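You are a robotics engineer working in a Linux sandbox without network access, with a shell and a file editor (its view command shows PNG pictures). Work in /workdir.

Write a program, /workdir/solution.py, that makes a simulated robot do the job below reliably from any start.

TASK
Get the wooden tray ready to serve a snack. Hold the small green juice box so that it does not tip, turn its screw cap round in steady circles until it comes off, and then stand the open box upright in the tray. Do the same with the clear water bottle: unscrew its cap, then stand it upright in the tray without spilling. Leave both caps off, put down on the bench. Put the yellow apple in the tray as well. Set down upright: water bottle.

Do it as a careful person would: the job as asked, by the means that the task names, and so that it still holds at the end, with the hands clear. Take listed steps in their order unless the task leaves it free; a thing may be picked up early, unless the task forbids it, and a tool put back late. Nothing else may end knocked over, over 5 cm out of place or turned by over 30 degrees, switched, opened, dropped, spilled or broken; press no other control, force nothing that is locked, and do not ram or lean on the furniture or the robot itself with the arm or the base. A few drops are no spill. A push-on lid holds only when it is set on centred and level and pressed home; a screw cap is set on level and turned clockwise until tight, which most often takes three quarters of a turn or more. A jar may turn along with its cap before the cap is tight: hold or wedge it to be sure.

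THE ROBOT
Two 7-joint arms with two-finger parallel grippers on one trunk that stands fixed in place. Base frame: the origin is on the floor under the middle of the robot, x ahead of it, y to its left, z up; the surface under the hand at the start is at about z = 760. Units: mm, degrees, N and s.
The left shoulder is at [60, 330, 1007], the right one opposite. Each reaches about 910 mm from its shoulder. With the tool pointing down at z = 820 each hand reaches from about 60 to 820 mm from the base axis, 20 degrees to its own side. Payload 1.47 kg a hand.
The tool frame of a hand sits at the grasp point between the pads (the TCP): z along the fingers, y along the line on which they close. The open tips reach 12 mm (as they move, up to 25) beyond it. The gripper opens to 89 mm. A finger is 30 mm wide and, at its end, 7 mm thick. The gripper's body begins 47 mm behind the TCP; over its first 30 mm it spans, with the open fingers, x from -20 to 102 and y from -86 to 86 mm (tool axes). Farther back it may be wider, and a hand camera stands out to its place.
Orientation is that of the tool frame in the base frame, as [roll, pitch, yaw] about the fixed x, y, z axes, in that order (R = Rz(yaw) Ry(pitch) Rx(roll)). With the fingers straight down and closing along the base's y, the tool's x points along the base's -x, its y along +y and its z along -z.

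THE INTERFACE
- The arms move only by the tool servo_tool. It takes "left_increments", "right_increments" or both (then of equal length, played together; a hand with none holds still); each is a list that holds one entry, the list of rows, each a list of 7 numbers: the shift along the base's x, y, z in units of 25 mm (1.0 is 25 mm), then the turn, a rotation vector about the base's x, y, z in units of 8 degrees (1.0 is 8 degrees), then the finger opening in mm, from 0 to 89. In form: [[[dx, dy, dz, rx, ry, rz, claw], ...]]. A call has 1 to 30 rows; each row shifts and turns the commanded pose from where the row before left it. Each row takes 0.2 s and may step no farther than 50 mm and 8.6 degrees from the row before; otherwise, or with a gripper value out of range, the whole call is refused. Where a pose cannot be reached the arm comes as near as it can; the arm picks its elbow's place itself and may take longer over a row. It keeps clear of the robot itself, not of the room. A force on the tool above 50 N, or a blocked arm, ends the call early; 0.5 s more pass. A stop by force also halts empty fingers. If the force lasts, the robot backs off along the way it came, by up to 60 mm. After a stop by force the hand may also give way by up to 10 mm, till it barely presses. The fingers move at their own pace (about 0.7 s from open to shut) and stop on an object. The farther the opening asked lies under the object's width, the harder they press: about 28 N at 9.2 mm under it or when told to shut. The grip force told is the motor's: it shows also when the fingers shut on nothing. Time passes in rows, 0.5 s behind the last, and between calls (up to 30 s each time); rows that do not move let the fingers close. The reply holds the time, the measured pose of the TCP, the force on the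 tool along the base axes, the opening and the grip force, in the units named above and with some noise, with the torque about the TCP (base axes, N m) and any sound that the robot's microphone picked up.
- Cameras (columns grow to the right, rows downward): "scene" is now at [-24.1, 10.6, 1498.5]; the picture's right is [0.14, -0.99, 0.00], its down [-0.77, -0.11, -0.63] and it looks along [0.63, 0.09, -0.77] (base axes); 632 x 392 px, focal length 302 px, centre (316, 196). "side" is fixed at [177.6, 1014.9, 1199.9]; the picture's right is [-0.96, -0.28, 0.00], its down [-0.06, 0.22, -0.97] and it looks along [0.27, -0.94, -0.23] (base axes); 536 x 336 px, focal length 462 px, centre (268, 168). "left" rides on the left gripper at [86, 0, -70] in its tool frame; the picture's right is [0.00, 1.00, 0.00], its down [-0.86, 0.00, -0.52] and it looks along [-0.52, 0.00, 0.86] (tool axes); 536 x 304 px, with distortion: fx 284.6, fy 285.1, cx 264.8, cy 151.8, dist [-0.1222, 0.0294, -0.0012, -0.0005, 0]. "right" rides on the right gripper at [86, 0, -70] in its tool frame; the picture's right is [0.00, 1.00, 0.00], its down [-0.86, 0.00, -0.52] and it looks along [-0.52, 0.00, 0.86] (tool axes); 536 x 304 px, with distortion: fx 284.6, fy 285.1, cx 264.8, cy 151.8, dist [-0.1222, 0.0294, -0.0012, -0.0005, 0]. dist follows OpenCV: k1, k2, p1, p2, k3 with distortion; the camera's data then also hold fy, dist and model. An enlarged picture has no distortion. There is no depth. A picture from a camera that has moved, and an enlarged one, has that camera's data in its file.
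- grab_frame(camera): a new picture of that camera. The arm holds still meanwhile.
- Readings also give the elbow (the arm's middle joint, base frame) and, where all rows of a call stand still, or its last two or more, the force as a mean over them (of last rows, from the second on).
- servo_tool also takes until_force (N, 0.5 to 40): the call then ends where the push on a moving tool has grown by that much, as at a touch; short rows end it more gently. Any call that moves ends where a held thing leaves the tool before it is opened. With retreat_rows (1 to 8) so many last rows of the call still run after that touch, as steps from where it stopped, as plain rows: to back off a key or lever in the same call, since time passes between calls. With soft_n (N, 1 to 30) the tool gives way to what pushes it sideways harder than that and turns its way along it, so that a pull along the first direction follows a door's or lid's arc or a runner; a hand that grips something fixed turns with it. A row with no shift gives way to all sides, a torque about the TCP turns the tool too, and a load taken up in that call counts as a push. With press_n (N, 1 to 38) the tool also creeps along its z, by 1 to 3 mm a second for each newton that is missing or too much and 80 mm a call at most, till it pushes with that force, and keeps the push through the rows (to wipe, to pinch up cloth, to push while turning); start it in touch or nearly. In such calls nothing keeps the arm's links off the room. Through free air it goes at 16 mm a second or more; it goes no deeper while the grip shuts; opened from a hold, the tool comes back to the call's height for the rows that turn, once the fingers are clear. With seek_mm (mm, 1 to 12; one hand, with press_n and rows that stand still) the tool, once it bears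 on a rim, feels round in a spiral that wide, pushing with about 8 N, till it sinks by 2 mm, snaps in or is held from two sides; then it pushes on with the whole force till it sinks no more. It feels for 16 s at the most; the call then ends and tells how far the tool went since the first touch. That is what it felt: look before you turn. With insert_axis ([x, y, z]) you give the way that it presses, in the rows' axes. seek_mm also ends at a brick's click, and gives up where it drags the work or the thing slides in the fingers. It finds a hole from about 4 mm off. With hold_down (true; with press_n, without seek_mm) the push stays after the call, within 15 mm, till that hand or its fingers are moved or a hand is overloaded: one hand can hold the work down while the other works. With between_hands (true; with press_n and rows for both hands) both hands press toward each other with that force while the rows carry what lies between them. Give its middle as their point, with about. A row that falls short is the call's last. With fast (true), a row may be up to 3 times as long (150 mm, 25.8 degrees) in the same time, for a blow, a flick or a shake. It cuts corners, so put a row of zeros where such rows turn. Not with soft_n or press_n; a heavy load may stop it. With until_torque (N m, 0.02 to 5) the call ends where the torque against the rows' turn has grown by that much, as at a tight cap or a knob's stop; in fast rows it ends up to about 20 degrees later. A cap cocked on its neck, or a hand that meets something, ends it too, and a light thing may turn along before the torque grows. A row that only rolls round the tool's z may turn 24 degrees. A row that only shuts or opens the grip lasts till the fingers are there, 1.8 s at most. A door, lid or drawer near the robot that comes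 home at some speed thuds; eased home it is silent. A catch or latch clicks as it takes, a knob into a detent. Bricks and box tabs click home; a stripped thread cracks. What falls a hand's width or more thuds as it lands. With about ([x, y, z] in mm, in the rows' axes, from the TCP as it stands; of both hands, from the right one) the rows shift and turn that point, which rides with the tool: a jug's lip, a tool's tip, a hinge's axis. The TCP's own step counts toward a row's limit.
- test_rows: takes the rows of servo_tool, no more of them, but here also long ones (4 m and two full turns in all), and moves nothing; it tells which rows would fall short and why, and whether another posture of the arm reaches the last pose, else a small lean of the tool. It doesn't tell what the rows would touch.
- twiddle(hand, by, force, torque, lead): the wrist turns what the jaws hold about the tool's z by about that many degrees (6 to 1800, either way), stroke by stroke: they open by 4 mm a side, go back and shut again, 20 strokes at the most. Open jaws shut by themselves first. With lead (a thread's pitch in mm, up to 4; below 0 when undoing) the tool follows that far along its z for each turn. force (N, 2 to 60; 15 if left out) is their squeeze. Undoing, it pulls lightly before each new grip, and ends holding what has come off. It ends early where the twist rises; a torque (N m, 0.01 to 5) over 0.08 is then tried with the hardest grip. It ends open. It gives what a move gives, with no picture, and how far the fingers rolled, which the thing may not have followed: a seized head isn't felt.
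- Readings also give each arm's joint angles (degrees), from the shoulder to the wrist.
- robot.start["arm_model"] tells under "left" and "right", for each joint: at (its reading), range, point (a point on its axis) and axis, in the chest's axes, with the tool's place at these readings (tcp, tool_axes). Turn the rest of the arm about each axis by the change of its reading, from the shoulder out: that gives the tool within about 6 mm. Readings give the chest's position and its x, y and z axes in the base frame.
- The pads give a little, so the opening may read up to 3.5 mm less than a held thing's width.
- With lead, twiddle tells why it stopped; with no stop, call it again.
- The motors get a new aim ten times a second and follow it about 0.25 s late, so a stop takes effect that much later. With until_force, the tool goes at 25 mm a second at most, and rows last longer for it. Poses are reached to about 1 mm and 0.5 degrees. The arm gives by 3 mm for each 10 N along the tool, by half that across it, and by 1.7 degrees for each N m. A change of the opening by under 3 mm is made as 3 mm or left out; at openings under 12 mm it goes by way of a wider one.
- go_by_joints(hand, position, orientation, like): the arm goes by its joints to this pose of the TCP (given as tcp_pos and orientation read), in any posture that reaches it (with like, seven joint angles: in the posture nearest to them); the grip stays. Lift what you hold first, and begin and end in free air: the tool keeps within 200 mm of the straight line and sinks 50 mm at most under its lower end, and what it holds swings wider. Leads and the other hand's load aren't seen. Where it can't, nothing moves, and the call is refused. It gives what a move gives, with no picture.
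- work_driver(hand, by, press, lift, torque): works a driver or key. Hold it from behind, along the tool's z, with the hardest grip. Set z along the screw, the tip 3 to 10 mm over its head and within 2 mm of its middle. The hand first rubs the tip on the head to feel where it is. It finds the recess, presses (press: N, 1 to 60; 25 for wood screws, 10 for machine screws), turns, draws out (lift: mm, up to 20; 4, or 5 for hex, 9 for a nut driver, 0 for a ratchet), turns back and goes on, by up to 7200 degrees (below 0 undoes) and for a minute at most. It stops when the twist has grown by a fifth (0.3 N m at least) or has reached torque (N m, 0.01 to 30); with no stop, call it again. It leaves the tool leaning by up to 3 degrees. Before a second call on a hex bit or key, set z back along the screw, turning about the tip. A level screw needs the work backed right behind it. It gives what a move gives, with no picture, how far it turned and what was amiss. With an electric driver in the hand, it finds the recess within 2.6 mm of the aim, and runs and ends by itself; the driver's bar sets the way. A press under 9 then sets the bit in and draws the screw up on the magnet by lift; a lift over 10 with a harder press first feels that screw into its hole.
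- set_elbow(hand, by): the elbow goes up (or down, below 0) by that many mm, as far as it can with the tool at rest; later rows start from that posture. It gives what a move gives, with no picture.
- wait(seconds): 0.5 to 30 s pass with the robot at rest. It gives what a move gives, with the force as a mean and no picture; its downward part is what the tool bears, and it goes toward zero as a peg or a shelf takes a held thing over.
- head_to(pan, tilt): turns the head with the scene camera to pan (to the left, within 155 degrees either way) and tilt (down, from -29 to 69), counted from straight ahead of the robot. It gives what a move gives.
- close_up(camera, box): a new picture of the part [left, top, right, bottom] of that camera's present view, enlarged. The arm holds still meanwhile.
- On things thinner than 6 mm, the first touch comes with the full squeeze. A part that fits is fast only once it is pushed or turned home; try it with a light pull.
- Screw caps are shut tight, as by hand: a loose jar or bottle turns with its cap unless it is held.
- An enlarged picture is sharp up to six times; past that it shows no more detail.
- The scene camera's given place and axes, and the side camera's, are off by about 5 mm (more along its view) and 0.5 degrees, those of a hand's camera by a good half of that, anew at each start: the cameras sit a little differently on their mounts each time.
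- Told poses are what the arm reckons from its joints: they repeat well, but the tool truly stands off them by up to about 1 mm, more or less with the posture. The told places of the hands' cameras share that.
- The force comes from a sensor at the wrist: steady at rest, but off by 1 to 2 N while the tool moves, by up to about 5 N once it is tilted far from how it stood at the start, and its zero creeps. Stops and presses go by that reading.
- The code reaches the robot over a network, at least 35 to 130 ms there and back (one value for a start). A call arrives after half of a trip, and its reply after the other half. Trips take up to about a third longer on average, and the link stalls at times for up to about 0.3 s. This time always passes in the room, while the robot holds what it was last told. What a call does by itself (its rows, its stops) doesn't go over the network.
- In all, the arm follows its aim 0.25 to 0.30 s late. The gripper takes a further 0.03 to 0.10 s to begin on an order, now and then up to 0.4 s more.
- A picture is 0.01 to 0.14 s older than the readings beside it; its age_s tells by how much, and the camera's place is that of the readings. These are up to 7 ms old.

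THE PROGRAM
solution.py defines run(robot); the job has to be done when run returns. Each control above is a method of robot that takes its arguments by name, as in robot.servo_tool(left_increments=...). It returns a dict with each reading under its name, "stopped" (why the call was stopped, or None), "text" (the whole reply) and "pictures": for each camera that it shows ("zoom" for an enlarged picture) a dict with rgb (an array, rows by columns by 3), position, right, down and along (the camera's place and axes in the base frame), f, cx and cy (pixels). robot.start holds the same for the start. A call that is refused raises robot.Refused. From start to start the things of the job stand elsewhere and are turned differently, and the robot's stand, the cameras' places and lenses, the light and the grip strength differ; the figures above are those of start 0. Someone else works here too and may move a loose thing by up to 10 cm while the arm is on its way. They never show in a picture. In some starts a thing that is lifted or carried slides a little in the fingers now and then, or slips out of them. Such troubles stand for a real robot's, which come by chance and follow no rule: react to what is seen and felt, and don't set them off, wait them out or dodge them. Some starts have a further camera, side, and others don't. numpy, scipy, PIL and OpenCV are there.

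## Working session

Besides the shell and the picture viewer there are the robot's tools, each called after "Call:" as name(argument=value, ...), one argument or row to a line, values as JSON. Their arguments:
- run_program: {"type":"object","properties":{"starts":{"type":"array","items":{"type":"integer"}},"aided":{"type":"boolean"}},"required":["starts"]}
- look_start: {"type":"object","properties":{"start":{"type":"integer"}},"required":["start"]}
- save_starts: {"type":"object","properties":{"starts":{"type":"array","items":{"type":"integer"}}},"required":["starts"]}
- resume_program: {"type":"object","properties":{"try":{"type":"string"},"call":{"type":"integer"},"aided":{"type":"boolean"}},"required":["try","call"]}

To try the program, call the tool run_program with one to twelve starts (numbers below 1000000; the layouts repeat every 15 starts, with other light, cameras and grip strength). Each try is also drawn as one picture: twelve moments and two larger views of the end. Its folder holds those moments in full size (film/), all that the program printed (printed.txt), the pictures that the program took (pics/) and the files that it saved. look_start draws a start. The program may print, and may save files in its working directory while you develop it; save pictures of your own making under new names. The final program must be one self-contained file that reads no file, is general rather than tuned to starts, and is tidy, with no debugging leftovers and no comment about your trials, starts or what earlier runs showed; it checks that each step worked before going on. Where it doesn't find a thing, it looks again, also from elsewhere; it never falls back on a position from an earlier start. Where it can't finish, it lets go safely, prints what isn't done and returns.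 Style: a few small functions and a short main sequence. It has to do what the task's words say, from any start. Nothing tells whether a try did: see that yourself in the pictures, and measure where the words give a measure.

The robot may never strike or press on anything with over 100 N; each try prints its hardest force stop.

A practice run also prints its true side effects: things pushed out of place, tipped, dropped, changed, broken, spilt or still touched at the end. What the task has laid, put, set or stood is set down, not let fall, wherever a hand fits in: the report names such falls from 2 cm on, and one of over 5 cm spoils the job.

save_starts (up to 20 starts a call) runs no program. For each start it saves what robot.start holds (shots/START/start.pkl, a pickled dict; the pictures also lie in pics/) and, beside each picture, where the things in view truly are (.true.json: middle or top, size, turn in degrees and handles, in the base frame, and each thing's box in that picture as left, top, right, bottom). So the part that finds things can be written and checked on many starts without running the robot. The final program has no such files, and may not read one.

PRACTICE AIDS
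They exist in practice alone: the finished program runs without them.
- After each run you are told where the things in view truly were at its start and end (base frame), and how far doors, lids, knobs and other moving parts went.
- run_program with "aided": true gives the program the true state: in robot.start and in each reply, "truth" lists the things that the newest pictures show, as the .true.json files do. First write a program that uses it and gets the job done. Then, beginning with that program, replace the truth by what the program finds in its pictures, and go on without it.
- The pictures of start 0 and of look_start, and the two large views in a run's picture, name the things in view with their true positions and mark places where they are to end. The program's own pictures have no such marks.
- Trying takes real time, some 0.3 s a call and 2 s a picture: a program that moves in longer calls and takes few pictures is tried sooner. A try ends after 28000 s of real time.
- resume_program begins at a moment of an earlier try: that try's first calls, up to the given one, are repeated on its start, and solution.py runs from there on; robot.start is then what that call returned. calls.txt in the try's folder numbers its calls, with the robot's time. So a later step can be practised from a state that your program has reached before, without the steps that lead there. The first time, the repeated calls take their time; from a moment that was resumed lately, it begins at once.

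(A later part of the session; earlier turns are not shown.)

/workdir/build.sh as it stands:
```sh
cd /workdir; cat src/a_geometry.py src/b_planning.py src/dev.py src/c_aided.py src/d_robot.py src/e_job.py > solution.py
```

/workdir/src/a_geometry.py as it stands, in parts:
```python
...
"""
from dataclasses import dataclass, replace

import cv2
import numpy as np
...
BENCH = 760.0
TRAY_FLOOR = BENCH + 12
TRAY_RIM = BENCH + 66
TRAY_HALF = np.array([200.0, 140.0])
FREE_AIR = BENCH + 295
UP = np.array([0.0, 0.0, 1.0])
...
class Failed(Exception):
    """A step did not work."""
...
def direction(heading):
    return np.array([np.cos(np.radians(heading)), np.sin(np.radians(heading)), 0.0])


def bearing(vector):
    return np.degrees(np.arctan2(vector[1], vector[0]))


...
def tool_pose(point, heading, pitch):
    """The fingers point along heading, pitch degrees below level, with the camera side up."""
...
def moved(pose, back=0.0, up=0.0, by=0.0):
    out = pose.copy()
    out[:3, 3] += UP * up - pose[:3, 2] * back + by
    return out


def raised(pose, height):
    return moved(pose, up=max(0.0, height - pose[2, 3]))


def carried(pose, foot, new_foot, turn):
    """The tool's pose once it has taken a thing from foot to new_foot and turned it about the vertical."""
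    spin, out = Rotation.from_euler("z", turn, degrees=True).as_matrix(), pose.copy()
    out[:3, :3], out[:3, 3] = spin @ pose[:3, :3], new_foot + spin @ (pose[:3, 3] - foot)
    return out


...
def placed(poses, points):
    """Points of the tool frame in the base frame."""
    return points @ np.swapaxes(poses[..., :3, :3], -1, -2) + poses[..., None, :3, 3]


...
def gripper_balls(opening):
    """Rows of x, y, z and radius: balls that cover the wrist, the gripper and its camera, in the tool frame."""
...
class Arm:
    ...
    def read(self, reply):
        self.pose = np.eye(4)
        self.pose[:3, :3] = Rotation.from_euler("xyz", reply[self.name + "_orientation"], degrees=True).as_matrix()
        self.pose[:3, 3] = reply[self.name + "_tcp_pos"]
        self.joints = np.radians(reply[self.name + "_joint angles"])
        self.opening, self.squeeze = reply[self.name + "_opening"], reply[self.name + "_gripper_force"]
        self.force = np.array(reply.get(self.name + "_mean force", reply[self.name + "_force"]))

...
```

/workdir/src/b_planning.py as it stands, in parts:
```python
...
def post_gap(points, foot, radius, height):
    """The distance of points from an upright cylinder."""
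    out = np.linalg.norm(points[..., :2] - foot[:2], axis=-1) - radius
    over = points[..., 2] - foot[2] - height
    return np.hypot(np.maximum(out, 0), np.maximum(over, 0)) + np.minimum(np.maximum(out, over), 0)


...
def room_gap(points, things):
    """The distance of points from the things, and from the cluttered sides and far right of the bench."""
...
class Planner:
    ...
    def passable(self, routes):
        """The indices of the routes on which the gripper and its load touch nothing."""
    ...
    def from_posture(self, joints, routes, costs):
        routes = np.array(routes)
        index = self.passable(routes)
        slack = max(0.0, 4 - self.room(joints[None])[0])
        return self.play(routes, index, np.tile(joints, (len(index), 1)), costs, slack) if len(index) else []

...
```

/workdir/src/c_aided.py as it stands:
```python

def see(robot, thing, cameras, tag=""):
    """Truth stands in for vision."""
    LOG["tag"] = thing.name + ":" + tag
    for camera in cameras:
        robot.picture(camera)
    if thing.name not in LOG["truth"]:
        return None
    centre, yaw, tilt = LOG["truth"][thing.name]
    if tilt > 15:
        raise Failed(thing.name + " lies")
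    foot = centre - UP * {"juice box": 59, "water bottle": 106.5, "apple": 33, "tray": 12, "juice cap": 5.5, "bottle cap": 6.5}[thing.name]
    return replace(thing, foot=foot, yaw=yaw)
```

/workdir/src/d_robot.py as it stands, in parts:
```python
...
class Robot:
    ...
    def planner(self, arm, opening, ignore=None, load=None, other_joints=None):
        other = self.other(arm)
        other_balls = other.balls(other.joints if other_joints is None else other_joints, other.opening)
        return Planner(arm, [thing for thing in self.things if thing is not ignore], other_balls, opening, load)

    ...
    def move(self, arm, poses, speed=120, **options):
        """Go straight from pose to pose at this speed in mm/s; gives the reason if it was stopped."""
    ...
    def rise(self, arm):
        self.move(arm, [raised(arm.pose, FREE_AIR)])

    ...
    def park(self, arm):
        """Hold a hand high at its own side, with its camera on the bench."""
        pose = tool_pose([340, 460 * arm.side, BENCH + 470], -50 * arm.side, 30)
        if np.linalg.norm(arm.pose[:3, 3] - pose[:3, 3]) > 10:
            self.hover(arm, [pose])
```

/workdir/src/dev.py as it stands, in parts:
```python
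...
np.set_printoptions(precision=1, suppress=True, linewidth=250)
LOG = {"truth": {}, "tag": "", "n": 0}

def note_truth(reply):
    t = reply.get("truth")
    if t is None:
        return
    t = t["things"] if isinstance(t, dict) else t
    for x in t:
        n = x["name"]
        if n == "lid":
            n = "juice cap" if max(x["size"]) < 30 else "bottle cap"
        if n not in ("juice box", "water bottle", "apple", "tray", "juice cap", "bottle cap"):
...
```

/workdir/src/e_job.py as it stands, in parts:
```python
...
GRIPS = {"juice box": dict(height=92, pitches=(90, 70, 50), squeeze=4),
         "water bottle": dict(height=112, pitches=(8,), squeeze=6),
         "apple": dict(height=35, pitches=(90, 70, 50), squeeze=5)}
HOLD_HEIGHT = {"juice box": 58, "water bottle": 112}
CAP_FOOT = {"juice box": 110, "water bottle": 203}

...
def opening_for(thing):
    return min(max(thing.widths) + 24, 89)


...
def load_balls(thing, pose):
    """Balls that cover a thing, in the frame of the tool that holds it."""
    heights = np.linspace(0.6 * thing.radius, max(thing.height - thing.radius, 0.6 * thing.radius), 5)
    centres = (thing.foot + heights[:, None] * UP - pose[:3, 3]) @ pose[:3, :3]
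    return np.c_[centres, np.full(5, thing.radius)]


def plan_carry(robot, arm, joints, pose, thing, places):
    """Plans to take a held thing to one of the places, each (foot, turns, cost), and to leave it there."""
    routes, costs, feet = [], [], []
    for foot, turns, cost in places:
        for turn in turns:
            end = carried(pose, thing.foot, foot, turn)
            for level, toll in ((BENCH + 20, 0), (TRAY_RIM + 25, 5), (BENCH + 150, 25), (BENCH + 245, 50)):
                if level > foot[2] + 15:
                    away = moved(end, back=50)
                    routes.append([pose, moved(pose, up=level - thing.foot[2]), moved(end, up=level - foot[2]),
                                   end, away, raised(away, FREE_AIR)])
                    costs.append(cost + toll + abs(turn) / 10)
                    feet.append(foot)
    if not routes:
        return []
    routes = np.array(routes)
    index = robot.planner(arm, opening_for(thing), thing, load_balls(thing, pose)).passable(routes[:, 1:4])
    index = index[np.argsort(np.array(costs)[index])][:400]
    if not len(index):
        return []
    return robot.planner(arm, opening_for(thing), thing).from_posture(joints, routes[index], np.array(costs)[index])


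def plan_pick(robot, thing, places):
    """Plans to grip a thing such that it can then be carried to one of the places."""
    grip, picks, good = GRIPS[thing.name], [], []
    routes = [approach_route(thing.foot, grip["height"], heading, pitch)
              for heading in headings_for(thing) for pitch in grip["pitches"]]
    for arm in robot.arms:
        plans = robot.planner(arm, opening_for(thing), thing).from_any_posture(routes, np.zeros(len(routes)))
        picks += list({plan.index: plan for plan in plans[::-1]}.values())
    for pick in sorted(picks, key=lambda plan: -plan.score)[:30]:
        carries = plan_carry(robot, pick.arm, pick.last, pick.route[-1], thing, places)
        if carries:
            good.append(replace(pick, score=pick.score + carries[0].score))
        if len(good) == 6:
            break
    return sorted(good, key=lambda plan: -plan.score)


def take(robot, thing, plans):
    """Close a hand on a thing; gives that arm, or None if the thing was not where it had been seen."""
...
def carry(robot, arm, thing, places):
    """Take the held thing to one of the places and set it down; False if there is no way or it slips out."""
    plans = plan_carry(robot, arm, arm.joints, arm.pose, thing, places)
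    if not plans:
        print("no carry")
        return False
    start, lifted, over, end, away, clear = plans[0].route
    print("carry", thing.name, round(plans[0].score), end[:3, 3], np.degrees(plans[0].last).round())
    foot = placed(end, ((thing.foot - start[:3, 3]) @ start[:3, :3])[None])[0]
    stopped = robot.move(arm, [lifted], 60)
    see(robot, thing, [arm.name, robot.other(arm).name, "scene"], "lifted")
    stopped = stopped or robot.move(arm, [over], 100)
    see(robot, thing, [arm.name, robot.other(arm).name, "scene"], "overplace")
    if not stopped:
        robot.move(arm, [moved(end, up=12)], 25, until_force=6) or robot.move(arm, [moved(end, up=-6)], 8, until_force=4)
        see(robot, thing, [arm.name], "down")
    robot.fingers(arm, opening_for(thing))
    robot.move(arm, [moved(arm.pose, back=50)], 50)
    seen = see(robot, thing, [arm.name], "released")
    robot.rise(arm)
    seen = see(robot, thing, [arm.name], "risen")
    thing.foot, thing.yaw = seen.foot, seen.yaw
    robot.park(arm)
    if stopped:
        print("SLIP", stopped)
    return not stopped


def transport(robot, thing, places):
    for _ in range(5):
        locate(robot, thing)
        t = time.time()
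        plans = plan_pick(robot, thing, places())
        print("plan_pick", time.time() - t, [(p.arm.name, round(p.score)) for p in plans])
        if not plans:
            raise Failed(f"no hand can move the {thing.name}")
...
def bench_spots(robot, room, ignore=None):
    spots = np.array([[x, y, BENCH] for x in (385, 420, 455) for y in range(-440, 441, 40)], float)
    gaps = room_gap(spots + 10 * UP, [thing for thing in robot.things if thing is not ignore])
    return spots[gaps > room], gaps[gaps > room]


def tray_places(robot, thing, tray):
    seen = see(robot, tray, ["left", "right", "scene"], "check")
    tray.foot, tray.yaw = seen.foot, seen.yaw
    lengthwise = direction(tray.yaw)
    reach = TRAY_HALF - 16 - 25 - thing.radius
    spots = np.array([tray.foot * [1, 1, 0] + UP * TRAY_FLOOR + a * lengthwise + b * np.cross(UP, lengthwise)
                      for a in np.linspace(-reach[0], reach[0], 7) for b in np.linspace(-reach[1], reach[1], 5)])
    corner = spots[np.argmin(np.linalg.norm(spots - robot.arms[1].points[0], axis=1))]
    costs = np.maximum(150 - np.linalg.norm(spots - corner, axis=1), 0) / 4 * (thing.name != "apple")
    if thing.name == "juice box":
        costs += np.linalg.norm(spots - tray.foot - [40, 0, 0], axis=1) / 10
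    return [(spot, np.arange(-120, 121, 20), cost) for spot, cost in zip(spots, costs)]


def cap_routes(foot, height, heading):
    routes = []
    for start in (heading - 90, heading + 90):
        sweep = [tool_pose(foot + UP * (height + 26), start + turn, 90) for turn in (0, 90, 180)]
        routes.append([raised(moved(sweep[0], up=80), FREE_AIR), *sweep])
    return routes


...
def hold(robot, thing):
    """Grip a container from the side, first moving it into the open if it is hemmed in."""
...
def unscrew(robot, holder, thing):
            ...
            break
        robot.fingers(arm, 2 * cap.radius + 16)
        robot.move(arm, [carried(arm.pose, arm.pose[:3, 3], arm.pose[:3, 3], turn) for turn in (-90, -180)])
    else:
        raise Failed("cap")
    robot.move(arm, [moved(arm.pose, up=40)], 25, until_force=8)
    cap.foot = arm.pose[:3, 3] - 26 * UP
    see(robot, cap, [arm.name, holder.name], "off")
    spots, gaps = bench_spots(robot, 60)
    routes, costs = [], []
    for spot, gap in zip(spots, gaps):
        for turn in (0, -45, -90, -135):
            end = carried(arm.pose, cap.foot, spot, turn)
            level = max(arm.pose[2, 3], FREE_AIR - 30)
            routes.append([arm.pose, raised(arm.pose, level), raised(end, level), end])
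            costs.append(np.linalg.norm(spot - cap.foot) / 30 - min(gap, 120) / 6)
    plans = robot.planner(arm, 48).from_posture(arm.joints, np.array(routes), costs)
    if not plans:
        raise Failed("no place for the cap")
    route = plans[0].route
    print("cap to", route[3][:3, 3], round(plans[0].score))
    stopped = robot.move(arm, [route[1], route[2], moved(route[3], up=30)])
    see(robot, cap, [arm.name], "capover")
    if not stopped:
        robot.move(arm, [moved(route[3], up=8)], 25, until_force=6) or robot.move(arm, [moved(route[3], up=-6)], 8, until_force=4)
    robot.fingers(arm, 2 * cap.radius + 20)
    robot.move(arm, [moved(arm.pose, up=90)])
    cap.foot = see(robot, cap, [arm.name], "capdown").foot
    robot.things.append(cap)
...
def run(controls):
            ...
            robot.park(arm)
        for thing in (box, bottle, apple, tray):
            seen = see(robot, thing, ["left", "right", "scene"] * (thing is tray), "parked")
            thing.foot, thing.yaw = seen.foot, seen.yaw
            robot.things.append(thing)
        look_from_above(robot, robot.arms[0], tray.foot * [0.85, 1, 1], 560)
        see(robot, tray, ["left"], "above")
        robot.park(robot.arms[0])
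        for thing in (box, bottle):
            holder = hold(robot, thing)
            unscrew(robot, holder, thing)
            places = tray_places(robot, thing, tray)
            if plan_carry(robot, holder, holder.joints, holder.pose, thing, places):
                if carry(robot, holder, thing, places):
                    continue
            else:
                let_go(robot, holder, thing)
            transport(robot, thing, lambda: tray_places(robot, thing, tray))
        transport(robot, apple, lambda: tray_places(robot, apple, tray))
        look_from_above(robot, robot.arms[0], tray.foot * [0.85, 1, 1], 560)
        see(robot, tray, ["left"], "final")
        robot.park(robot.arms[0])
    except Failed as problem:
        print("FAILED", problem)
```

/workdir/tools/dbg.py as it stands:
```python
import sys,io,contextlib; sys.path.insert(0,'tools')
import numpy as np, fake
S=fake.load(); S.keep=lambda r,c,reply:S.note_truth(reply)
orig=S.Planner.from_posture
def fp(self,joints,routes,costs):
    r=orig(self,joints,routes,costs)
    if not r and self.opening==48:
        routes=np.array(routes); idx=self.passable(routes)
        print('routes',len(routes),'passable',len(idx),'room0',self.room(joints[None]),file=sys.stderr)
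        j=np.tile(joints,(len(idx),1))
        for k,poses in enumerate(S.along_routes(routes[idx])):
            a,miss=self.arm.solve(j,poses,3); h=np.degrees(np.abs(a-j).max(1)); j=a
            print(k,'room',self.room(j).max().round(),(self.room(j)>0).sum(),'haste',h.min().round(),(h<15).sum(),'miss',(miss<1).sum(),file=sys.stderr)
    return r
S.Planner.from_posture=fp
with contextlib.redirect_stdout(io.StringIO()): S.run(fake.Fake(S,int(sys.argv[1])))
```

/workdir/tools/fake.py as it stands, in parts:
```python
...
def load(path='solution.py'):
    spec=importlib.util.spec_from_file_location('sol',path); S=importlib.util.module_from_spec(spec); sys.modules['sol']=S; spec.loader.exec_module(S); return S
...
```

```bash
cd /workdir && python3 - <<'E'
p='src/e_job.py'; s=open(p).read()
old=s[s.index("def plan_carry("):s.index("def plan_pick(")]
new='''def plan_carry(robot, arm, joints, pose, thing, places):
    """Plans to take a held thing to one of the places, each (foot, turns, cost), and to leave it there."""
    routes, costs = [], []
    for foot, turns, cost in places:
        middle = (thing.foot + foot) / 2
        bends = ((middle, 0), ([thing.foot[0], foot[1], 0], 10), ([500, middle[1] / 2, 0], 15))
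        for turn, (bend, detour), (level, toll) in product(turns, bends, LEVELS):
            if level > foot[2] + 15:
                stops = zip((thing.foot, bend, foot), (0, turn / 2, turn))
                flight = [carried(pose, thing.foot, [x, y, level], part) for (x, y, _), part in stops]
                end = moved(flight[-1], up=foot[2] - level)
                routes.append([pose, *flight, end, moved(end, back=50), raised(moved(end, back=50), FREE_AIR)])
                costs.append(cost + detour + toll + abs(turn) / 10)
    routes, costs = np.array(routes)[np.argsort(costs)], np.sort(costs)
    reach = np.linalg.norm(placed(routes[:, 4], WRIST)[:, 0] - arm.points[0], axis=1) < 730
    routes, costs = routes[reach], costs[reach]
    loaded = robot.planner(arm, opening_for(thing), thing, load_balls(thing, pose))
    for first in range(0, len(routes), 600):
        index = first + loaded.passable(routes[first:first + 600, 1:5])
        plans = len(index) and robot.planner(arm, opening_for(thing), thing).from_posture(joints, routes[index], costs[index])
        if plans:
            return plans
    return []


'''
s=s.replace(old,new)
s=s.replace('''CAP_FOOT = {''','''LEVELS = ((BENCH + 20, 0), (TRAY_RIM + 25, 5), (BENCH + 150, 25), (BENCH + 245, 50))
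WRIST = np.array([[0.0, 0.0, -247.0]])
CAP_FOOT = {''')
s=s.replace("start, lifted, over, end, away, clear = plans[0].route","start, lifted, bend, over, end, away, clear = plans[0].route").replace("robot.move(arm, [over], 100)","robot.move(arm, [bend, over], 100)")
s=s.replace('''    costs = np.maximum(150 - np.linalg.norm(spots - corner, axis=1), 0) / 4 * (thing.name != "apple")
    if thing.name == "juice box":
        costs += np.linalg.norm(spots - tray.foot - [40, 0, 0], axis=1) / 10
''','''    costs = np.maximum(240 - np.linalg.norm(spots - corner, axis=1), 0) / 4 * (thing.name != "apple")
''')
s=s.replace("routes.append([raised(moved(sweep[0], up=80), FREE_AIR), *sweep])","routes.append([raised(moved(sweep[0], up=80), FREE_AIR), *sweep, moved(sweep[2], up=50)])")
s=s.replace('''        for turn in (0, -45, -90, -135):
            end = carried(arm.pose, cap.foot, spot, turn)
            level = max(arm.pose[2, 3], FREE_AIR - 30)
            routes.append([arm.pose, raised(arm.pose, level), raised(end, level), end])
            costs.append(np.linalg.norm(spot - cap.foot) / 30 - min(gap, 120) / 6)''','''        for turn, level in product((0, -45, -90, -135), (arm.pose[2, 3], max(arm.pose[2, 3], FREE_AIR - 30))):
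            end = carried(arm.pose, cap.foot, spot, turn)
            routes.append([arm.pose, raised(arm.pose, level), raised(end, level), end])
            costs.append(np.linalg.norm(spot - cap.foot) / 30 - min(gap, 120) / 6 + (level - arm.pose[2, 3]) / 20)''')
open(p,'w').write(s)
p='src/a_geometry.py'; s=open(p).read()
s=s.replace("from dataclasses import dataclass, replace\n","from dataclasses import dataclass, replace\nfrom itertools import product\n")
open(p,'w').write(s)
E
sh build.sh; export OMP_NUM_THREADS=1 OPENBLAS_NUM_THREADS=1; time python3 tools/fake.py 0 1 2 3 4 5 6 7 8 9 10 11 12 13 14
```

```text
0 cpu 42 t 371 calls 157 short 0 ok ['juice box right 93 pitch 90.0', 'juice box left 36 pitch 8.0', 'juice box left 41 pitch 50.0', 'water bottle right 42 pitch 8.0', 'apple left 15 pitch 50.0']
1 cpu 38 t 373 calls 157 short 0 ok ['juice box right 71 pitch 50.0', 'juice box left 32 pitch 8.0', 'juice box right 18 pitch 50.0', 'water bottle right 44 pitch 8.0', 'apple left 7 pitch 50.0']
2 cpu 23 t 268 calls 112 short 0 ['FAILED no place for the cap'] ['juice box left 96 pitch 90.0', 'juice box right 36 pitch 8.0', 'juice box left 38 pitch 90.0', 'water bottle right 44 pitch 8.0']
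3 cpu 45 t 362 calls 153 short 0 ok ['juice box left 94 pitch 90.0', 'juice box left 35 pitch 8.0', 'juice box left 33 pitch 50.0', 'water bottle right 42 pitch 8.0', 'apple right 28 pitch 70.0']
4 cpu 33 t 368 calls 157 short 0 ok ['juice box left 87 pitch 70.0', 'juice box right 37 pitch 8.0', 'juice box left 56 pitch 70.0', 'water bottle right 39 pitch 8.0', 'apple left 42 pitch 70.0']
5 cpu 32 t 360 calls 154 short 0 ok ['juice box left 87 pitch 90.0', 'juice box left 31 pitch 8.0', 'juice box left 45 pitch 70.0', 'water bottle right 43 pitch 8.0', 'apple right 31 pitch 70.0']
6 cpu 30 t 330 calls 135 short 0 ok ['juice box left 22 pitch 8.0', 'juice box left 47 pitch 50.0', 'water bottle left 44 pitch 8.0', 'apple left 19 pitch 50.0']
7 cpu 37 t 326 calls 135 short 0 ['FAILED no hand can move the apple'] ['juice box left 91 pitch 90.0', 'juice box right 31 pitch 8.0', 'juice box left 39 pitch 70.0', 'water bottle left 44 pitch 8.0']
8 cpu 43 t 411 calls 181 short 0 ok ['juice box right 92 pitch 70.0', 'juice box left 35 pitch 8.0', 'juice box left 22 pitch 50.0', 'water bottle right 42 pitch 8.0', 'water bottle right -15 pitch 8.0', 'apple left 16 pitch 50.0']
9 cpu 41 t 359 calls 154 short 0 ok ['juice box right 90 pitch 50.0', 'juice box right 37 pitch 8.0', 'juice box left 41 pitch 70.0', 'water bottle right 44 pitch 8.0', 'apple left 13 pitch 50.0']
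10 cpu 34 t 327 calls 139 short 0 ['FAILED no hand can move the apple'] ['juice box right 88 pitch 70.0', 'juice box left 30 pitch 8.0', 'juice box right 17 pitch 50.0', 'water bottle right 42 pitch 8.0']
11 cpu 30 t 354 calls 142 short 0 ok ['juice box right 77 pitch 70.0', 'juice box left 29 pitch 8.0', 'water bottle right 41 pitch 8.0', 'apple right 26 pitch 90.0']
12 cpu 33 t 330 calls 135 short 0 ok ['juice box right 28 pitch 8.0', 'juice box left 21 pitch 70.0', 'water bottle right 44 pitch 8.0', 'apple right 23 pitch 50.0']
13 cpu 18 t 252 calls 99 short 0 ['FAILED no place for the cap'] ['juice box right 28 pitch 8.0', 'juice box left 45 pitch 50.0', 'water bottle right 41 pitch 8.0']
14 cpu 27 t 330 calls 135 short 0 ok ['juice box left 35 pitch 8.0', 'juice box left 43 pitch 50.0', 'water bottle right 44 pitch 8.0', 'apple left 11 pitch 50.0']
real	4m21.979s
user	7m56.696s
sys	0m24.723s
```

```bash
cd /workdir && export OMP_NUM_THREADS=1 OPENBLAS_NUM_THREADS=1; python3 tools/dbg.py 2 2>&1 | head -40; for n in 7 10; do grep  "carry\|cap to" view/fake_$n.txt | cut -c1-220; done; grep "take water" -A8 view/fake_2.txt | tail -2 | cut -c1-200
```

```text
routes 408 passable 404 room0 [24.]
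0 room 24.0 404 haste 0.0 404 miss 404
1 room 24.0 404 haste 0.0 404 miss 404
2 room 24.0 404 haste 0.0 404 miss 404
3 room 27.0 404 haste 0.0 404 miss 404
4 room 39.0 404 haste 0.0 404 miss 404
5 room 39.0 404 haste 0.0 404 miss 404
6 room 40.0 404 haste 0.0 404 miss 404
7 room 41.0 334 haste 0.0 404 miss 404
8 room 41.0 286 haste 0.0 404 miss 404
9 room 40.0 246 haste 0.0 404 miss 404
10 room 42.0 228 haste 0.0 404 miss 404
11 room 43.0 212 haste 0.0 404 miss 404
12 room 43.0 194 haste 0.0 404 miss 404
13 room 44.0 174 haste 0.0 404 miss 404
14 room 44.0 158 haste 0.0 404 miss 404
15 room 46.0 148 haste 0.0 404 miss 404
16 room 47.0 132 haste 0.0 404 miss 404
17 room 48.0 134 haste 0.0 404 miss 404
18 room 51.0 138 haste 0.0 404 miss 404
19 room 52.0 128 haste 0.0 404 miss 404
20 room 49.0 124 haste 0.0 404 miss 404
21 room 50.0 120 haste 0.0 404 miss 404
22 room 52.0 112 haste 0.0 404 miss 404
23 room 53.0 102 haste 0.0 396 miss 396
24 room 55.0 102 haste 0.0 380 miss 380
25 room 49.0 100 haste 0.0 356 miss 364
26 room 49.0 98 haste 0.0 348 miss 348
27 room 50.0 96 haste 0.0 324 miss 324
28 room 52.0 90 haste 0.0 324 miss 316
29 room 53.0 90 haste 0.0 308 miss 300
30 room 54.0 84 haste 0.0 300 miss 292
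31 room 56.0 84 haste 0.0 284 miss 276
32 room 57.0 78 haste 0.0 276 miss 268
33 room 40.0 46 haste 2.0 276 miss 276
34 room 24.0 28 haste 4.0 292 miss 276
35 room 8.0 6 haste 3.0 292 miss 292
36 room -6.0 0 haste 3.0 292 miss 292
37 room -13.0 0 haste 3.0 300 miss 300
38 room -15.0 0 haste 3.0 300 miss 284
carry juice box 62 [455. 240. 852.] [ 52. -18. -34. 117. -10.  78.   7.]
cap to [455. 400. 786.] 39
carry juice box 11 [796.6 209.9 864. ] [ 28.  45. -41.  51.  34.  72. -18.]
cap to [455. -80. 786.] 32
carry water bottle -116 [672.3 167.1 884. ] [ 119.   15. -111.  133.  150.   38. -143.]
carry juice box 59 [420. -80. 852.] [  2. -13.  18. 118.  25.  74. -92.]
cap to [ 420. -200.  786.] 28
carry juice box -12 [777.5  63.5 864. ] [ 53.  46. -36.  59.   9.  44.  26.]
cap to [385. 240. 786.] 34
carry water bottle -43 [702.6 219.4 884. ] [  64.   39.  -33.   81.  144.   27. -128.]
    210.7 go_by_joints left [ 387.2  390.6 1144.4] h-102 F [0 0 0] w 72.0 0 [  30.  -46.  -38.  124.   -1.   81. -108.] 
    212.7 go_by_joints left [ 407.   341.  1068.5] h-165 F [0 0 0] w 72.0 0 [  38.  -31.  -30.  124.  -15.   83. -152.] 
```

```bash
cd /workdir && python3 - <<'E'
import json
names=set()
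for s in range(15):
    import glob
    for f in glob.glob(f'shots/{s}/pics/*.true.json'):
        for x in json.load(open(f))['things']: names.add(x['name'])
print(names)
E
python3 - <<'E'
p='/workdir/src/e_job.py'; s=open(p).read()
old=s[s.index("def tray_places("):s.index("def cap_routes(")]
new='''def tray_spots(tray, thing):
    lengthwise, reach = direction(tray.yaw), TRAY_HALF - 34 - thing.radius
    return np.array([[*tray.foot[:2], TRAY_FLOOR] + a * lengthwise + b * np.cross(UP, lengthwise)
                     for a in np.linspace(-reach[0], reach[0], 8) for b in np.linspace(-reach[1], reach[1], 5)])


def in_reach(arm, poses):
    return np.linalg.norm(placed(poses, WRIST)[:, 0] - arm.points[0], axis=1) < 710


def landings(robot, thing, tray):
    """The balls that the gripper and the thing would fill, for each way of setting it down in the tray."""
    grip, ways = GRIPS[thing.name], []
    balls = np.r_[gripper_balls(opening_for(thing)), [[0, 0, 0, thing.radius]]]
    for arm in robot.arms:
        poses = np.array([tool_pose(spot + UP * grip["height"], bearing(spot - arm.points[0]) + turn, pitch)
                          for spot, turn, pitch in product(tray_spots(tray, thing), (-30, 0, 30), grip["pitches"])])
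        centres = placed(poses[in_reach(arm, poses)], balls[:, :3])
        ways.append(centres[(room_gap(centres, robot.things) - balls[:, 3]).min(1) > 10])
    return np.concatenate(ways), balls[:, 3]


def tray_places(robot, thing, tray, later):
    """Places in the tray; each costs the more, the fewer ways it leaves for the later things."""
    seen = see(robot, tray, ["left", "right", "scene"], "check")
    tray.foot, tray.yaw = seen.foot, seen.yaw
    spots = tray_spots(tray, thing)
    costs = np.zeros(len(spots))
    for centres, radii in (landings(robot, other, tray) for other in later):
        left = [((post_gap(centres, spot, thing.radius, thing.height) - radii).min(1) > 18).sum() for spot in spots]
        costs -= 30 * np.log((np.array(left) + 0.1) / (len(centres) + 0.1))
    return [(spot, np.arange(-120, 121, 20), cost) for spot, cost in zip(spots, costs)]


'''
s=s.replace(old,new)
s=s.replace("    reach = np.linalg.norm(placed(routes[:, 4], WRIST)[:, 0] - arm.points[0], axis=1) < 730\n","    reach = in_reach(arm, routes[:, 4])\n")
s=s.replace('''        for thing in (box, bottle):
            holder = hold(robot, thing)
            unscrew(robot, holder, thing)
            places = tray_places(robot, thing, tray)
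            if plan_carry(robot, holder, holder.joints, holder.pose, thing, places):
                if carry(robot, holder, thing, places):
                    continue
            else:
                let_go(robot, holder, thing)
            transport(robot, thing, lambda: tray_places(robot, thing, tray))
        transport(robot, apple, lambda: tray_places(robot, apple, tray))''','''        for thing, later in ((box, [bottle, apple]), (bottle, [apple])):
            holder = hold(robot, thing)
            if unscrew(robot, holder, thing):
                places = tray_places(robot, thing, tray, later)
                plans = plan_carry(robot, holder, holder.joints, holder.pose, thing, places)
                print("direct", plans and plans[0].score)
                if plans and plans[0].score > -25:
                    if carry(robot, holder, thing, places):
                        continue
                else:
                    let_go(robot, holder, thing)
            transport(robot, thing, lambda: tray_places(robot, thing, tray, later))
        transport(robot, apple, lambda: tray_places(robot, apple, tray, []))''')
old=s[s.index("    spots, gaps = bench_spots(robot, 60)"):s.index("    route = plans[0].route\n    print(\"cap to\"")]
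new='''    plans = plan_cap(robot, arm, cap)
    holding = bool(plans)
    if not holding:
        let_go(robot, holder, thing)
        plans = plan_cap(robot, arm, cap)
    if not plans:
        raise Failed("no place for the cap")
'''
s=s.replace(old,new)
s=s.replace('''    robot.rise(arm)
    robot.park(arm)


def let_go''','''    robot.rise(arm)
    robot.park(arm)
    return holding


def plan_cap(robot, arm, cap):
    routes, costs = [], []
    for spot, gap in zip(*bench_spots(robot, 60)):
        for turn, level in product((45, 0, -45, -90, -135), (arm.pose[2, 3], max(arm.pose[2, 3], FREE_AIR - 30))):
            end = carried(arm.pose, cap.foot, spot, turn)
            routes.append([arm.pose, raised(arm.pose, level), raised(end, level), end])
            costs.append(np.linalg.norm(spot - cap.foot) / 30 - min(gap, 120) / 6 + (level - arm.pose[2, 3]) / 20)
    return robot.planner(arm, 48).from_posture(arm.joints, np.array(routes), costs)


def let_go''')
s=s.replace('''        if not plans:
            raise Failed(f"no hand can move the {thing.name}")
        arm = take(robot, thing, plans)
        if arm and carry(robot, arm, thing, places()):
            return''','''        if plans:
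            arm = take(robot, thing, plans)
            if arm and carry(robot, arm, thing, places()):
                return
            continue
        relays = [(spot, np.arange(-120, 121, 20), abs(spot[1] - 40) / 5) for spot in bench_spots(robot, 90)[0]]
        plans = plan_pick(robot, thing, relays)
        print("RELAY", len(plans))
        if not plans:
            raise Failed(f"no hand can move the {thing.name}")
        arm = take(robot, thing, plans)
        if arm:
            carry(robot, arm, thing, relays)''')
open(p,'w').write(s)
E
sh build.sh; export OMP_NUM_THREADS=1 OPENBLAS_NUM_THREADS=1; time python3 tools/fake.py 0 1 2 3 4 5 6 7 8 9 10 11 12 13 14; grep -h "direct\|RELAY" view/fake_?.txt view/fake_1[0-4].txt | tr '\n' ' '
```

```text
{'tray', 'lid', 'water bottle', 'wooden tray', 'apple', 'juice box'}
0 cpu 47 t 408 calls 178 short 0 ok ['juice box right 93 pitch 90.0', 'juice box left 36 pitch 8.0', 'juice box left 17 pitch 50.0', 'water bottle right 42 pitch 8.0', 'water bottle left 10 pitch 8.0', 'apple left 47 pitch 50.0']
1 cpu 40 t 396 calls 175 short 0 ok ['juice box right 71 pitch 50.0', 'juice box left 32 pitch 8.0', 'juice box right -15 pitch 50.0', 'water bottle right 44 pitch 8.0', 'water bottle left 15 pitch 8.0', 'apple right 34 pitch 70.0']
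2 cpu 40 t 392 calls 173 short 0 ok ['juice box left 96 pitch 90.0', 'juice box right 36 pitch 8.0', 'juice box left -9 pitch 90.0', 'water bottle right 44 pitch 8.0', 'water bottle left 8 pitch 8.0', 'apple right 32 pitch 70.0']
3 cpu 50 t 402 calls 174 short 0 ok ['juice box left 94 pitch 90.0', 'juice box left 35 pitch 8.0', 'juice box left -4 pitch 50.0', 'water bottle right 43 pitch 8.0', 'water bottle left 10 pitch 8.0', 'apple right 31 pitch 70.0']
4 cpu 34 t 373 calls 160 short 0 ok ['juice box left 87 pitch 70.0', 'juice box right 37 pitch 8.0', 'juice box left 31 pitch 70.0', 'water bottle right 39 pitch 8.0', 'apple left 52 pitch 50.0']
5 cpu 32 t 362 calls 154 short 0 ok ['juice box left 87 pitch 90.0', 'juice box left 31 pitch 8.0', 'juice box left 8 pitch 70.0', 'water bottle right 43 pitch 8.0', 'apple right 48 pitch 50.0']
6 cpu 36 t 356 calls 150 short 0 ok ['juice box left 22 pitch 8.0', 'juice box left 19 pitch 50.0', 'water bottle left 44 pitch 8.0', 'water bottle left 29 pitch 8.0', 'apple right 41 pitch 50.0']
7 cpu 44 t 393 calls 173 short 0 ok ['juice box left 91 pitch 90.0', 'juice box right 31 pitch 8.0', 'juice box left 7 pitch 50.0', 'water bottle left 43 pitch 8.0', 'water bottle left 5 pitch 8.0', 'apple left 40 pitch 50.0']
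8 cpu 46 t 411 calls 180 short 0 ok ['juice box right 92 pitch 70.0', 'juice box left 35 pitch 8.0', 'juice box left -16 pitch 50.0', 'water bottle right 42 pitch 8.0', 'water bottle left -14 pitch 8.0', 'apple right 3 pitch 50.0']
9 cpu 50 t 403 calls 177 short 0 ok ['juice box right 90 pitch 50.0', 'juice box right 37 pitch 8.0', 'juice box left 8 pitch 50.0', 'water bottle right 44 pitch 8.0', 'water bottle left 5 pitch 8.0', 'apple left 34 pitch 70.0']
10 cpu 44 t 407 calls 179 short 0 ok ['juice box right 88 pitch 70.0', 'juice box left 30 pitch 8.0', 'juice box right -3 pitch 50.0', 'water bottle right 43 pitch 8.0', 'water bottle left 23 pitch 8.0', 'apple left 27 pitch 50.0']
11 cpu 45 t 376 calls 159 short 0 ok ['juice box right 77 pitch 70.0', 'juice box left 29 pitch 8.0', 'juice box right 1 pitch 70.0', 'water bottle right 41 pitch 8.0', 'apple left 7 pitch 70.0']
12 cpu 36 t 330 calls 135 short 0 ok ['juice box right 28 pitch 8.0', 'juice box right -2 pitch 50.0', 'water bottle right 43 pitch 8.0', 'apple left 37 pitch 50.0']
13 cpu 32 t 351 calls 144 short 0 ok ['juice box right 28 pitch 8.0', 'juice box left 21 pitch 50.0', 'water bottle right 41 pitch 8.0', 'apple right 26 pitch 70.0']
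14 cpu 35 t 366 calls 154 short 0 ok ['juice box left 35 pitch 8.0', 'juice box left 23 pitch 50.0', 'water bottle right 44 pitch 8.0', 'water bottle left 5 pitch 8.0', 'apple left 29 pitch 70.0']
direct [] direct -41.840896871191674 direct [] direct -47.34567802913674 direct [] direct [] direct -37.53489791049876 direct [] direct 2.6857421478972707 direct [] direct -17.281923214275444 direct [] direct -50.36518219895808 direct [] direct -64.83617751764152 direct [] direct [] direct [] direct -40.867940420989434 direct [] direct -55.19160491069469 direct -81.82038614484819 direct -9.082775393886791 direct [] direct -18.027771059019255 direct [] direct -24.240482928957455 direct [] direct -28.921116404072635 
real	5m12.261s
user	9m37.311s
sys	0m28.788s
```

```bash
cd /workdir && python3 - <<'E'
p='src/dev.py'; s=open(p).read()
s=s.replace('LOG = {"truth": {}, "tag": "", "n": 0}\n','''LOG = {"truth": {}, "tag": "", "n": 0}
import builtins, sys
def print(*words):
    line = " ".join(str(w) for w in words)
    if "fake" in sys.argv[0] or "dbg" in sys.argv[0] or line[:4] in ("FAIL", "MOVE", "SLIP", "RELA", "Not ", "NOTE"):
        builtins.print(line[:300] if line[:4] == "SLIP" else line)
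    if "fake" not in sys.argv[0]:
        with open("trace.txt", "a") as f:
            f.write(line + "\\n")
''')
open(p,'w').write(s)
p='src/e_job.py'; s=open(p).read()
s=s.replace('see(robot, thing, [arm.name, robot.other(arm).name, "scene"], "lifted")','see(robot, thing, [arm.name], "lifted")').replace('see(robot, thing, [arm.name, robot.other(arm).name, "scene"], "overplace")','see(robot, thing, [arm.name, robot.other(arm).name], "overplace")')
s=s.replace('see(robot, tray, ["left", "right", "scene"], "check")','see(robot, tray, ["right"], "check")')
open(p,'w').write(s)
E
sh build.sh
```

```text
(no output)
```

Call:
run_program(
  starts=[15,16,17,18,21,22],
  aided=true,
)

```text
start 15: the program ran to its end; ended at 388 s after 218 calls; force stops 0; side effects: water is still touched; picture: runs/007_start15/film.png
truly, at the start (base frame, mm): juice box middle [305.0, -120.0, 819.0], turned -60.0 degrees; tray top [824.0, 182.0, 772.0], turned 6.0 degrees; water bottle middle [276.0, 391.0, 866.0], turned -90.0 degrees; apple middle [359.0, -306.0, 793.0], turned -148.0 degrees; lid middle [276.0, 391.0, 970.0], turned -90.0 degrees; lid middle [305.0, -120.0, 876.0], turned -60.0 degrees
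truly, at the end (base frame, mm): juice box middle [874.0, 262.0, 832.0], turned -24.0 degrees; tray top [824.0, 182.0, 772.0], turned 6.0 degrees; water bottle middle [244.0, 357.0, 1069.0], turned -117.0 degrees; apple middle [359.0, -306.0, 793.0], turned -148.0 degrees; lid middle [279.0, 393.0, 1163.0], turned -118.0 degrees
truly, parts that move: scalloped lunch box front wall turns from 0 (shut) to 90 (open) degrees: 89.3 at the start, 89.3 to 89.3 on the way, 89.3 at the end; scalloped lunch box front skirt turns from 0 (shut) to 90 (open) degrees: 89.3 at the start, 89.3 to 89.3 on the way, 89.3 at the end; scalloped lunch box right lid flap turns from 0 (shut) to 90 (open) degrees: 89.3 at the start, 89.3 to 89.3 on the way, 89.3 at the end; scalloped lunch box left front flap turns from 0 (shut) to 90 (open) degrees: 89.7 at the start, 89.7 to 89.7 on the way, 89.7 at the end; scalloped lunch box left wall turns from 0 (shut) to 90 (open) degrees: 89.3 at the start, 89.3 to 89.3 on the way, 89.3 at the end; scalloped lunch box right front flap turns from 0 (shut) to 90 (open) degrees: 89.7 at the start, 89.7 to 89.7 on the way, 89.7 at the end; scalloped lunch box right wall turns from 0 (shut) to 90 (open) degrees: 89.3 at the start, 89.3 to 89.3 on the way, 89.3 at the end; scalloped lunch box left back flap turns from 0 (shut) to 90 (open) degrees: 89.7 at the start, 89.7 to 89.7 on the way, 89.7 at the end
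FAILED water bottle lies

start 16: the program ran to its end; ended at 469 s after 268 calls; force stops 0; side effects: none; picture: runs/007_start16/film.png
truly, at the start (base frame, mm): juice box middle [386.0, -97.0, 819.0], turned -70.0 degrees; tray top [746.0, -2.0, 772.0], turned 139.0 degrees; water bottle middle [347.0, -2.0, 866.0], turned 26.0 degrees; apple middle [467.0, -295.0, 793.0], turned -91.0 degrees; lid middle [347.0, -2.0, 970.0], turned 26.0 degrees; lid middle [386.0, -97.0, 876.0], turned -70.0 degrees
truly, at the end (base frame, mm): juice box middle [841.0, 16.0, 831.0], turned -34.0 degrees; tray top [746.0, -2.0, 772.0], turned 139.0 degrees; water bottle middle [741.0, -95.0, 878.0], turned 47.0 degrees; apple middle [656.0, 31.0, 805.0], turned -152.0 degrees
truly, parts that move: box blank right back flap turns from 0 (shut) to 90 (open) degrees: 0 at the start, 0 to 0 on the way, 0 at the end; sixth folded box blank right back flap turns from 0 (shut) to 90 (open) degrees: -0.3 at the start, -0.3 to -0.3 on the way, -0.3 at the end; scalloped lunch box front wall turns from 0 (shut) to 90 (open) degrees: 89.3 at the start, 89.3 to 89.3 on the way, 89.3 at the end; fourth folded box blank left back flap turns from 0 (shut) to 90 (open) degrees: 0.5 at the start, 0.5 to 0.5 on the way, 0.5 at the end; first folded box blank right back flap turns from 0 (shut) to 90 (open) degrees: 0 at the start, 0 to 0 on the way, 0 at the end; seventh folded box blank right back flap turns from 0 (shut) to 90 (open) degrees: -0.1 at the start, -0.1 to -0.1 on the way, -0.1 at the end; box blank right skirt turns from 0 (shut) to 90 (open) degrees: 148.2 at the start, 148.2 to 148.2 on the way, 148.2 at the end; fourth folded box blank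 left skirt turns from 0 (shut) to 90 (open) degrees: -0.2 at the start, -0.2 to -0.2 on the way, -0.2 at the end

start 17: the program ran to its end; ended at 243 s after 156 calls; force stops 0; side effects: none; picture: runs/007_start17/film.png
truly, at the start (base frame, mm): juice box middle [371.0, 193.0, 819.0], turned 82.0 degrees; tray top [736.0, 176.0, 772.0], turned -176.0 degrees; water bottle middle [407.0, 341.0, 866.0], turned -17.0 degrees; apple middle [314.0, -154.0, 793.0], turned -158.0 degrees; lid middle [407.0, 341.0, 970.0], turned -17.0 degrees; lid middle [371.0, 193.0, 876.0], turned 82.0 degrees
truly, at the end (base frame, mm): juice box middle [788.0, 256.0, 831.0], turned 145.0 degrees; tray top [736.0, 176.0, 772.0], turned -176.0 degrees; water bottle middle [407.0, 341.0, 866.0], turned -17.0 degrees; apple middle [314.0, -154.0, 793.0], turned -158.0 degrees; lid middle [407.0, 341.0, 970.0], turned -17.0 degrees
truly, parts that move: scalloped lunch box front skirt turns from 0 (shut) to 90 (open) degrees: 89.3 at the start, 89.3 to 89.3 on the way, 89.3 at the end; sixth folded box blank right back flap turns from 0 (shut) to 90 (open) degrees: -0.3 at the start, -0.3 to -0.3 on the way, -0.3 at the end; fourth folded box blank left back flap turns from 0 (shut) to 90 (open) degrees: 0.5 at the start, 0.5 to 0.5 on the way, 0.5 at the end; first folded box blank right back flap turns from 0 (shut) to 90 (open) degrees: 0 at the start, 0 to 0 on the way, 0 at the end; seventh folded box blank right back flap turns from 0 (shut) to 90 (open) degrees: -0.1 at the start, -0.1 to -0.1 on the way, -0.1 at the end; sixth folded box blank right skirt turns from 0 (shut) to 90 (open) degrees: 0.2 at the start, 0.2 to 0.2 on the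 way, 0.2 at the end; fourth folded box blank left skirt turns from 0 (shut) to 90 (open) degrees: -0.2 at the start, -0.2 to -0.2 on the way, -0.2 at the end; first folded box blank right skirt turns from 0 (shut) to 90 (open) degrees: 0 at the start, 0 to 0 on the way, 0 at the end
FAILED no arm finds a free way

start 18: the program ran to its end; ended at 501 s after 276 calls; force stops 0; side effects: none; picture: runs/007_start18/film.png
truly, at the start (base frame, mm): juice box middle [342.0, 2.0, 819.0], turned -110.0 degrees; tray top [810.0, 49.0, 772.0], turned 163.0 degrees; water bottle middle [444.0, 341.0, 866.0], turned -30.0 degrees; apple middle [404.0, -343.0, 793.0], turned 109.0 degrees; lid middle [444.0, 341.0, 970.0], turned -30.0 degrees; lid middle [342.0, 2.0, 876.0], turned -110.0 degrees
truly, at the end (base frame, mm): juice box middle [853.0, 113.0, 831.0], turned -44.0 degrees; tray top [810.0, 49.0, 772.0], turned 163.0 degrees; water bottle middle [854.0, -3.0, 878.0], turned -84.0 degrees; apple middle [678.0, 54.0, 805.0], turned 33.0 degrees
truly, parts that move: scalloped lunch box front wall turns from 0 (shut) to 90 (open) degrees: 89.3 at the start, 89.3 to 89.3 on the way, 89.3 at the end; scalloped lunch box left front flap turns from 0 (shut) to 90 (open) degrees: 89.7 at the start, 89.7 to 89.7 on the way, 89.7 at the end; box blank right back flap turns from 0 (shut) to 90 (open) degrees: 0 at the start, 0 to 0 on the way, 0 at the end; box blank right wall turns from 0 (shut) to 90 (open) degrees: -0 at the start, -0 to -0 on the way, -0 at the end; box blank right skirt turns from 0 (shut) to 90 (open) degrees: 148.2 at the start, 148.2 to 148.2 on the way, 148.2 at the end; box blank right lid flap turns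 from 0 (shut) to 90 (open) degrees: 160.2 at the start, 160.2 to 160.2 on the way, 160.2 at the end; box blank right front flap turns from 0 (shut) to 90 (open) degrees: -0 at the start, -0 to -0 on the way, -0 at the end; box blank lid turns from -179 (shut) to 0 (open) degrees: -179.1 at the start, -179.1 to -179.1 on the way, -179.1 at the end

start 21: the program ran to its end; ended at 425 s after 236 calls; force stops 0; side effects: none; picture: runs/007_start21/film.png
truly, at the start (base frame, mm): juice box middle [308.0, 205.0, 819.0], turned -130.0 degrees; tray top [795.0, 75.0, 772.0], turned 52.0 degrees; water bottle middle [426.0, 49.0, 866.0], turned 135.0 degrees; apple middle [433.0, -104.0, 793.0], turned 10.0 degrees; lid middle [426.0, 49.0, 970.0], turned 135.0 degrees; lid middle [308.0, 205.0, 876.0], turned -130.0 degrees
truly, at the end (base frame, mm): juice box middle [878.0, 181.0, 831.0], turned -29.0 degrees; tray top [795.0, 75.0, 772.0], turned 52.0 degrees; water bottle middle [820.0, 226.0, 878.0], turned 178.0 degrees; apple middle [761.0, 32.0, 805.0], turned -50.0 degrees
truly, parts that move: scalloped lunch box front wall turns from 0 (shut) to 90 (open) degrees: 89.3 at the start, 89.3 to 89.3 on the way, 89.3 at the end; scalloped lunch box right front flap turns from 0 (shut) to 90 (open) degrees: 89.7 at the start, 89.7 to 89.7 on the way, 89.7 at the end; box blank right wall turns from 0 (shut) to 90 (open) degrees: -0 at the start, -0 to -0 on the way, -0 at the end; box blank right back flap turns from 0 (shut) to 90 (open) degrees: 0 at the start, 0 to 0 on the way, 0 at the end; box blank right skirt turns from 0 (shut) to 90 (open) degrees: 148.2 at the start, 148.2 to 148.2 on the way, 148.2 at the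 end; box blank right lid flap turns from 0 (shut) to 90 (open) degrees: 160.2 at the start, 160.2 to 160.2 on the way, 160.2 at the end; box blank right front flap turns from 0 (shut) to 90 (open) degrees: -0 at the start, -0 to -0 on the way, -0 at the end; box blank lid turns from -179 (shut) to 0 (open) degrees: -179.1 at the start, -179.1 to -179.1 on the way, -179.1 at the end

start 22: the program ran to its end; ended at 488 s after 276 calls; force stops 0; side effects: none; picture: runs/007_start22/film.png
truly, at the start (base frame, mm): juice box middle [510.0, 246.0, 819.0], turned 147.0 degrees; tray top [799.0, 176.0, 772.0], turned 4.0 degrees; water bottle middle [379.0, 30.0, 866.0], turned -78.0 degrees; apple middle [403.0, -239.0, 793.0], turned -131.0 degrees; lid middle [379.0, 30.0, 970.0], turned -78.0 degrees; lid middle [510.0, 246.0, 876.0], turned 147.0 degrees
truly, at the end (base frame, mm): juice box middle [890.0, 258.0, 831.0], turned 165.0 degrees; tray top [799.0, 176.0, 772.0], turned 4.0 degrees; water bottle middle [862.0, 105.0, 878.0], turned -34.0 degrees; apple middle [742.0, 173.0, 805.0], turned 174.0 degrees; scalloped lunch box front skirt middle [470.0, -815.0, 1010.0], turned to 89.3 degrees (shut 0.0, open 90.0); scalloped lunch box right skirt middle [376.0, -788.0, 926.0], turned to 89.3 degrees (shut 0.0, open 90.0)
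truly, parts that move: scalloped lunch box front skirt turns from 0 (shut) to 90 (open) degrees: 89.3 at the start, 89.3 to 89.3 on the way, 89.3 at the end; scalloped lunch box right skirt turns from 0 (shut) to 90 (open) degrees: 89.3 at the start, 89.3 to 89.3 on the way, 89.3 at the end; box blank right back flap turns from 0 (shut) to 90 (open) degrees: 0 at the start, 0 to 0 on the way, 0 at the end; scalloped lunch box front wall turns from 0 (shut) to 90 (open) degrees: 89.3 at the start, 89.3 to 89.3 on the way, 89.3 at the end; seventh folded box blank right skirt turns from 0 (shut) to 90 (open) degrees: 0 at the start, 0 to 0 on the way, 0 at the end; fourth folded box blank back wall turns from 0 (shut) to 90 (open) degrees: 0.2 at the start, 0.2 to 0.2 on the way, 0.2 at the end; scalloped lunch box lid turns from 90 (shut) to -30 (open) degrees: -19.4 at the start, -19.4 to -19.4 on the way, -19.4 at the end; scalloped lunch box left skirt turns from 0 (shut) to 90 (open) degrees: 89.3 at the start, 89.3 to 89.3 on the way, 89.3 at the end
```

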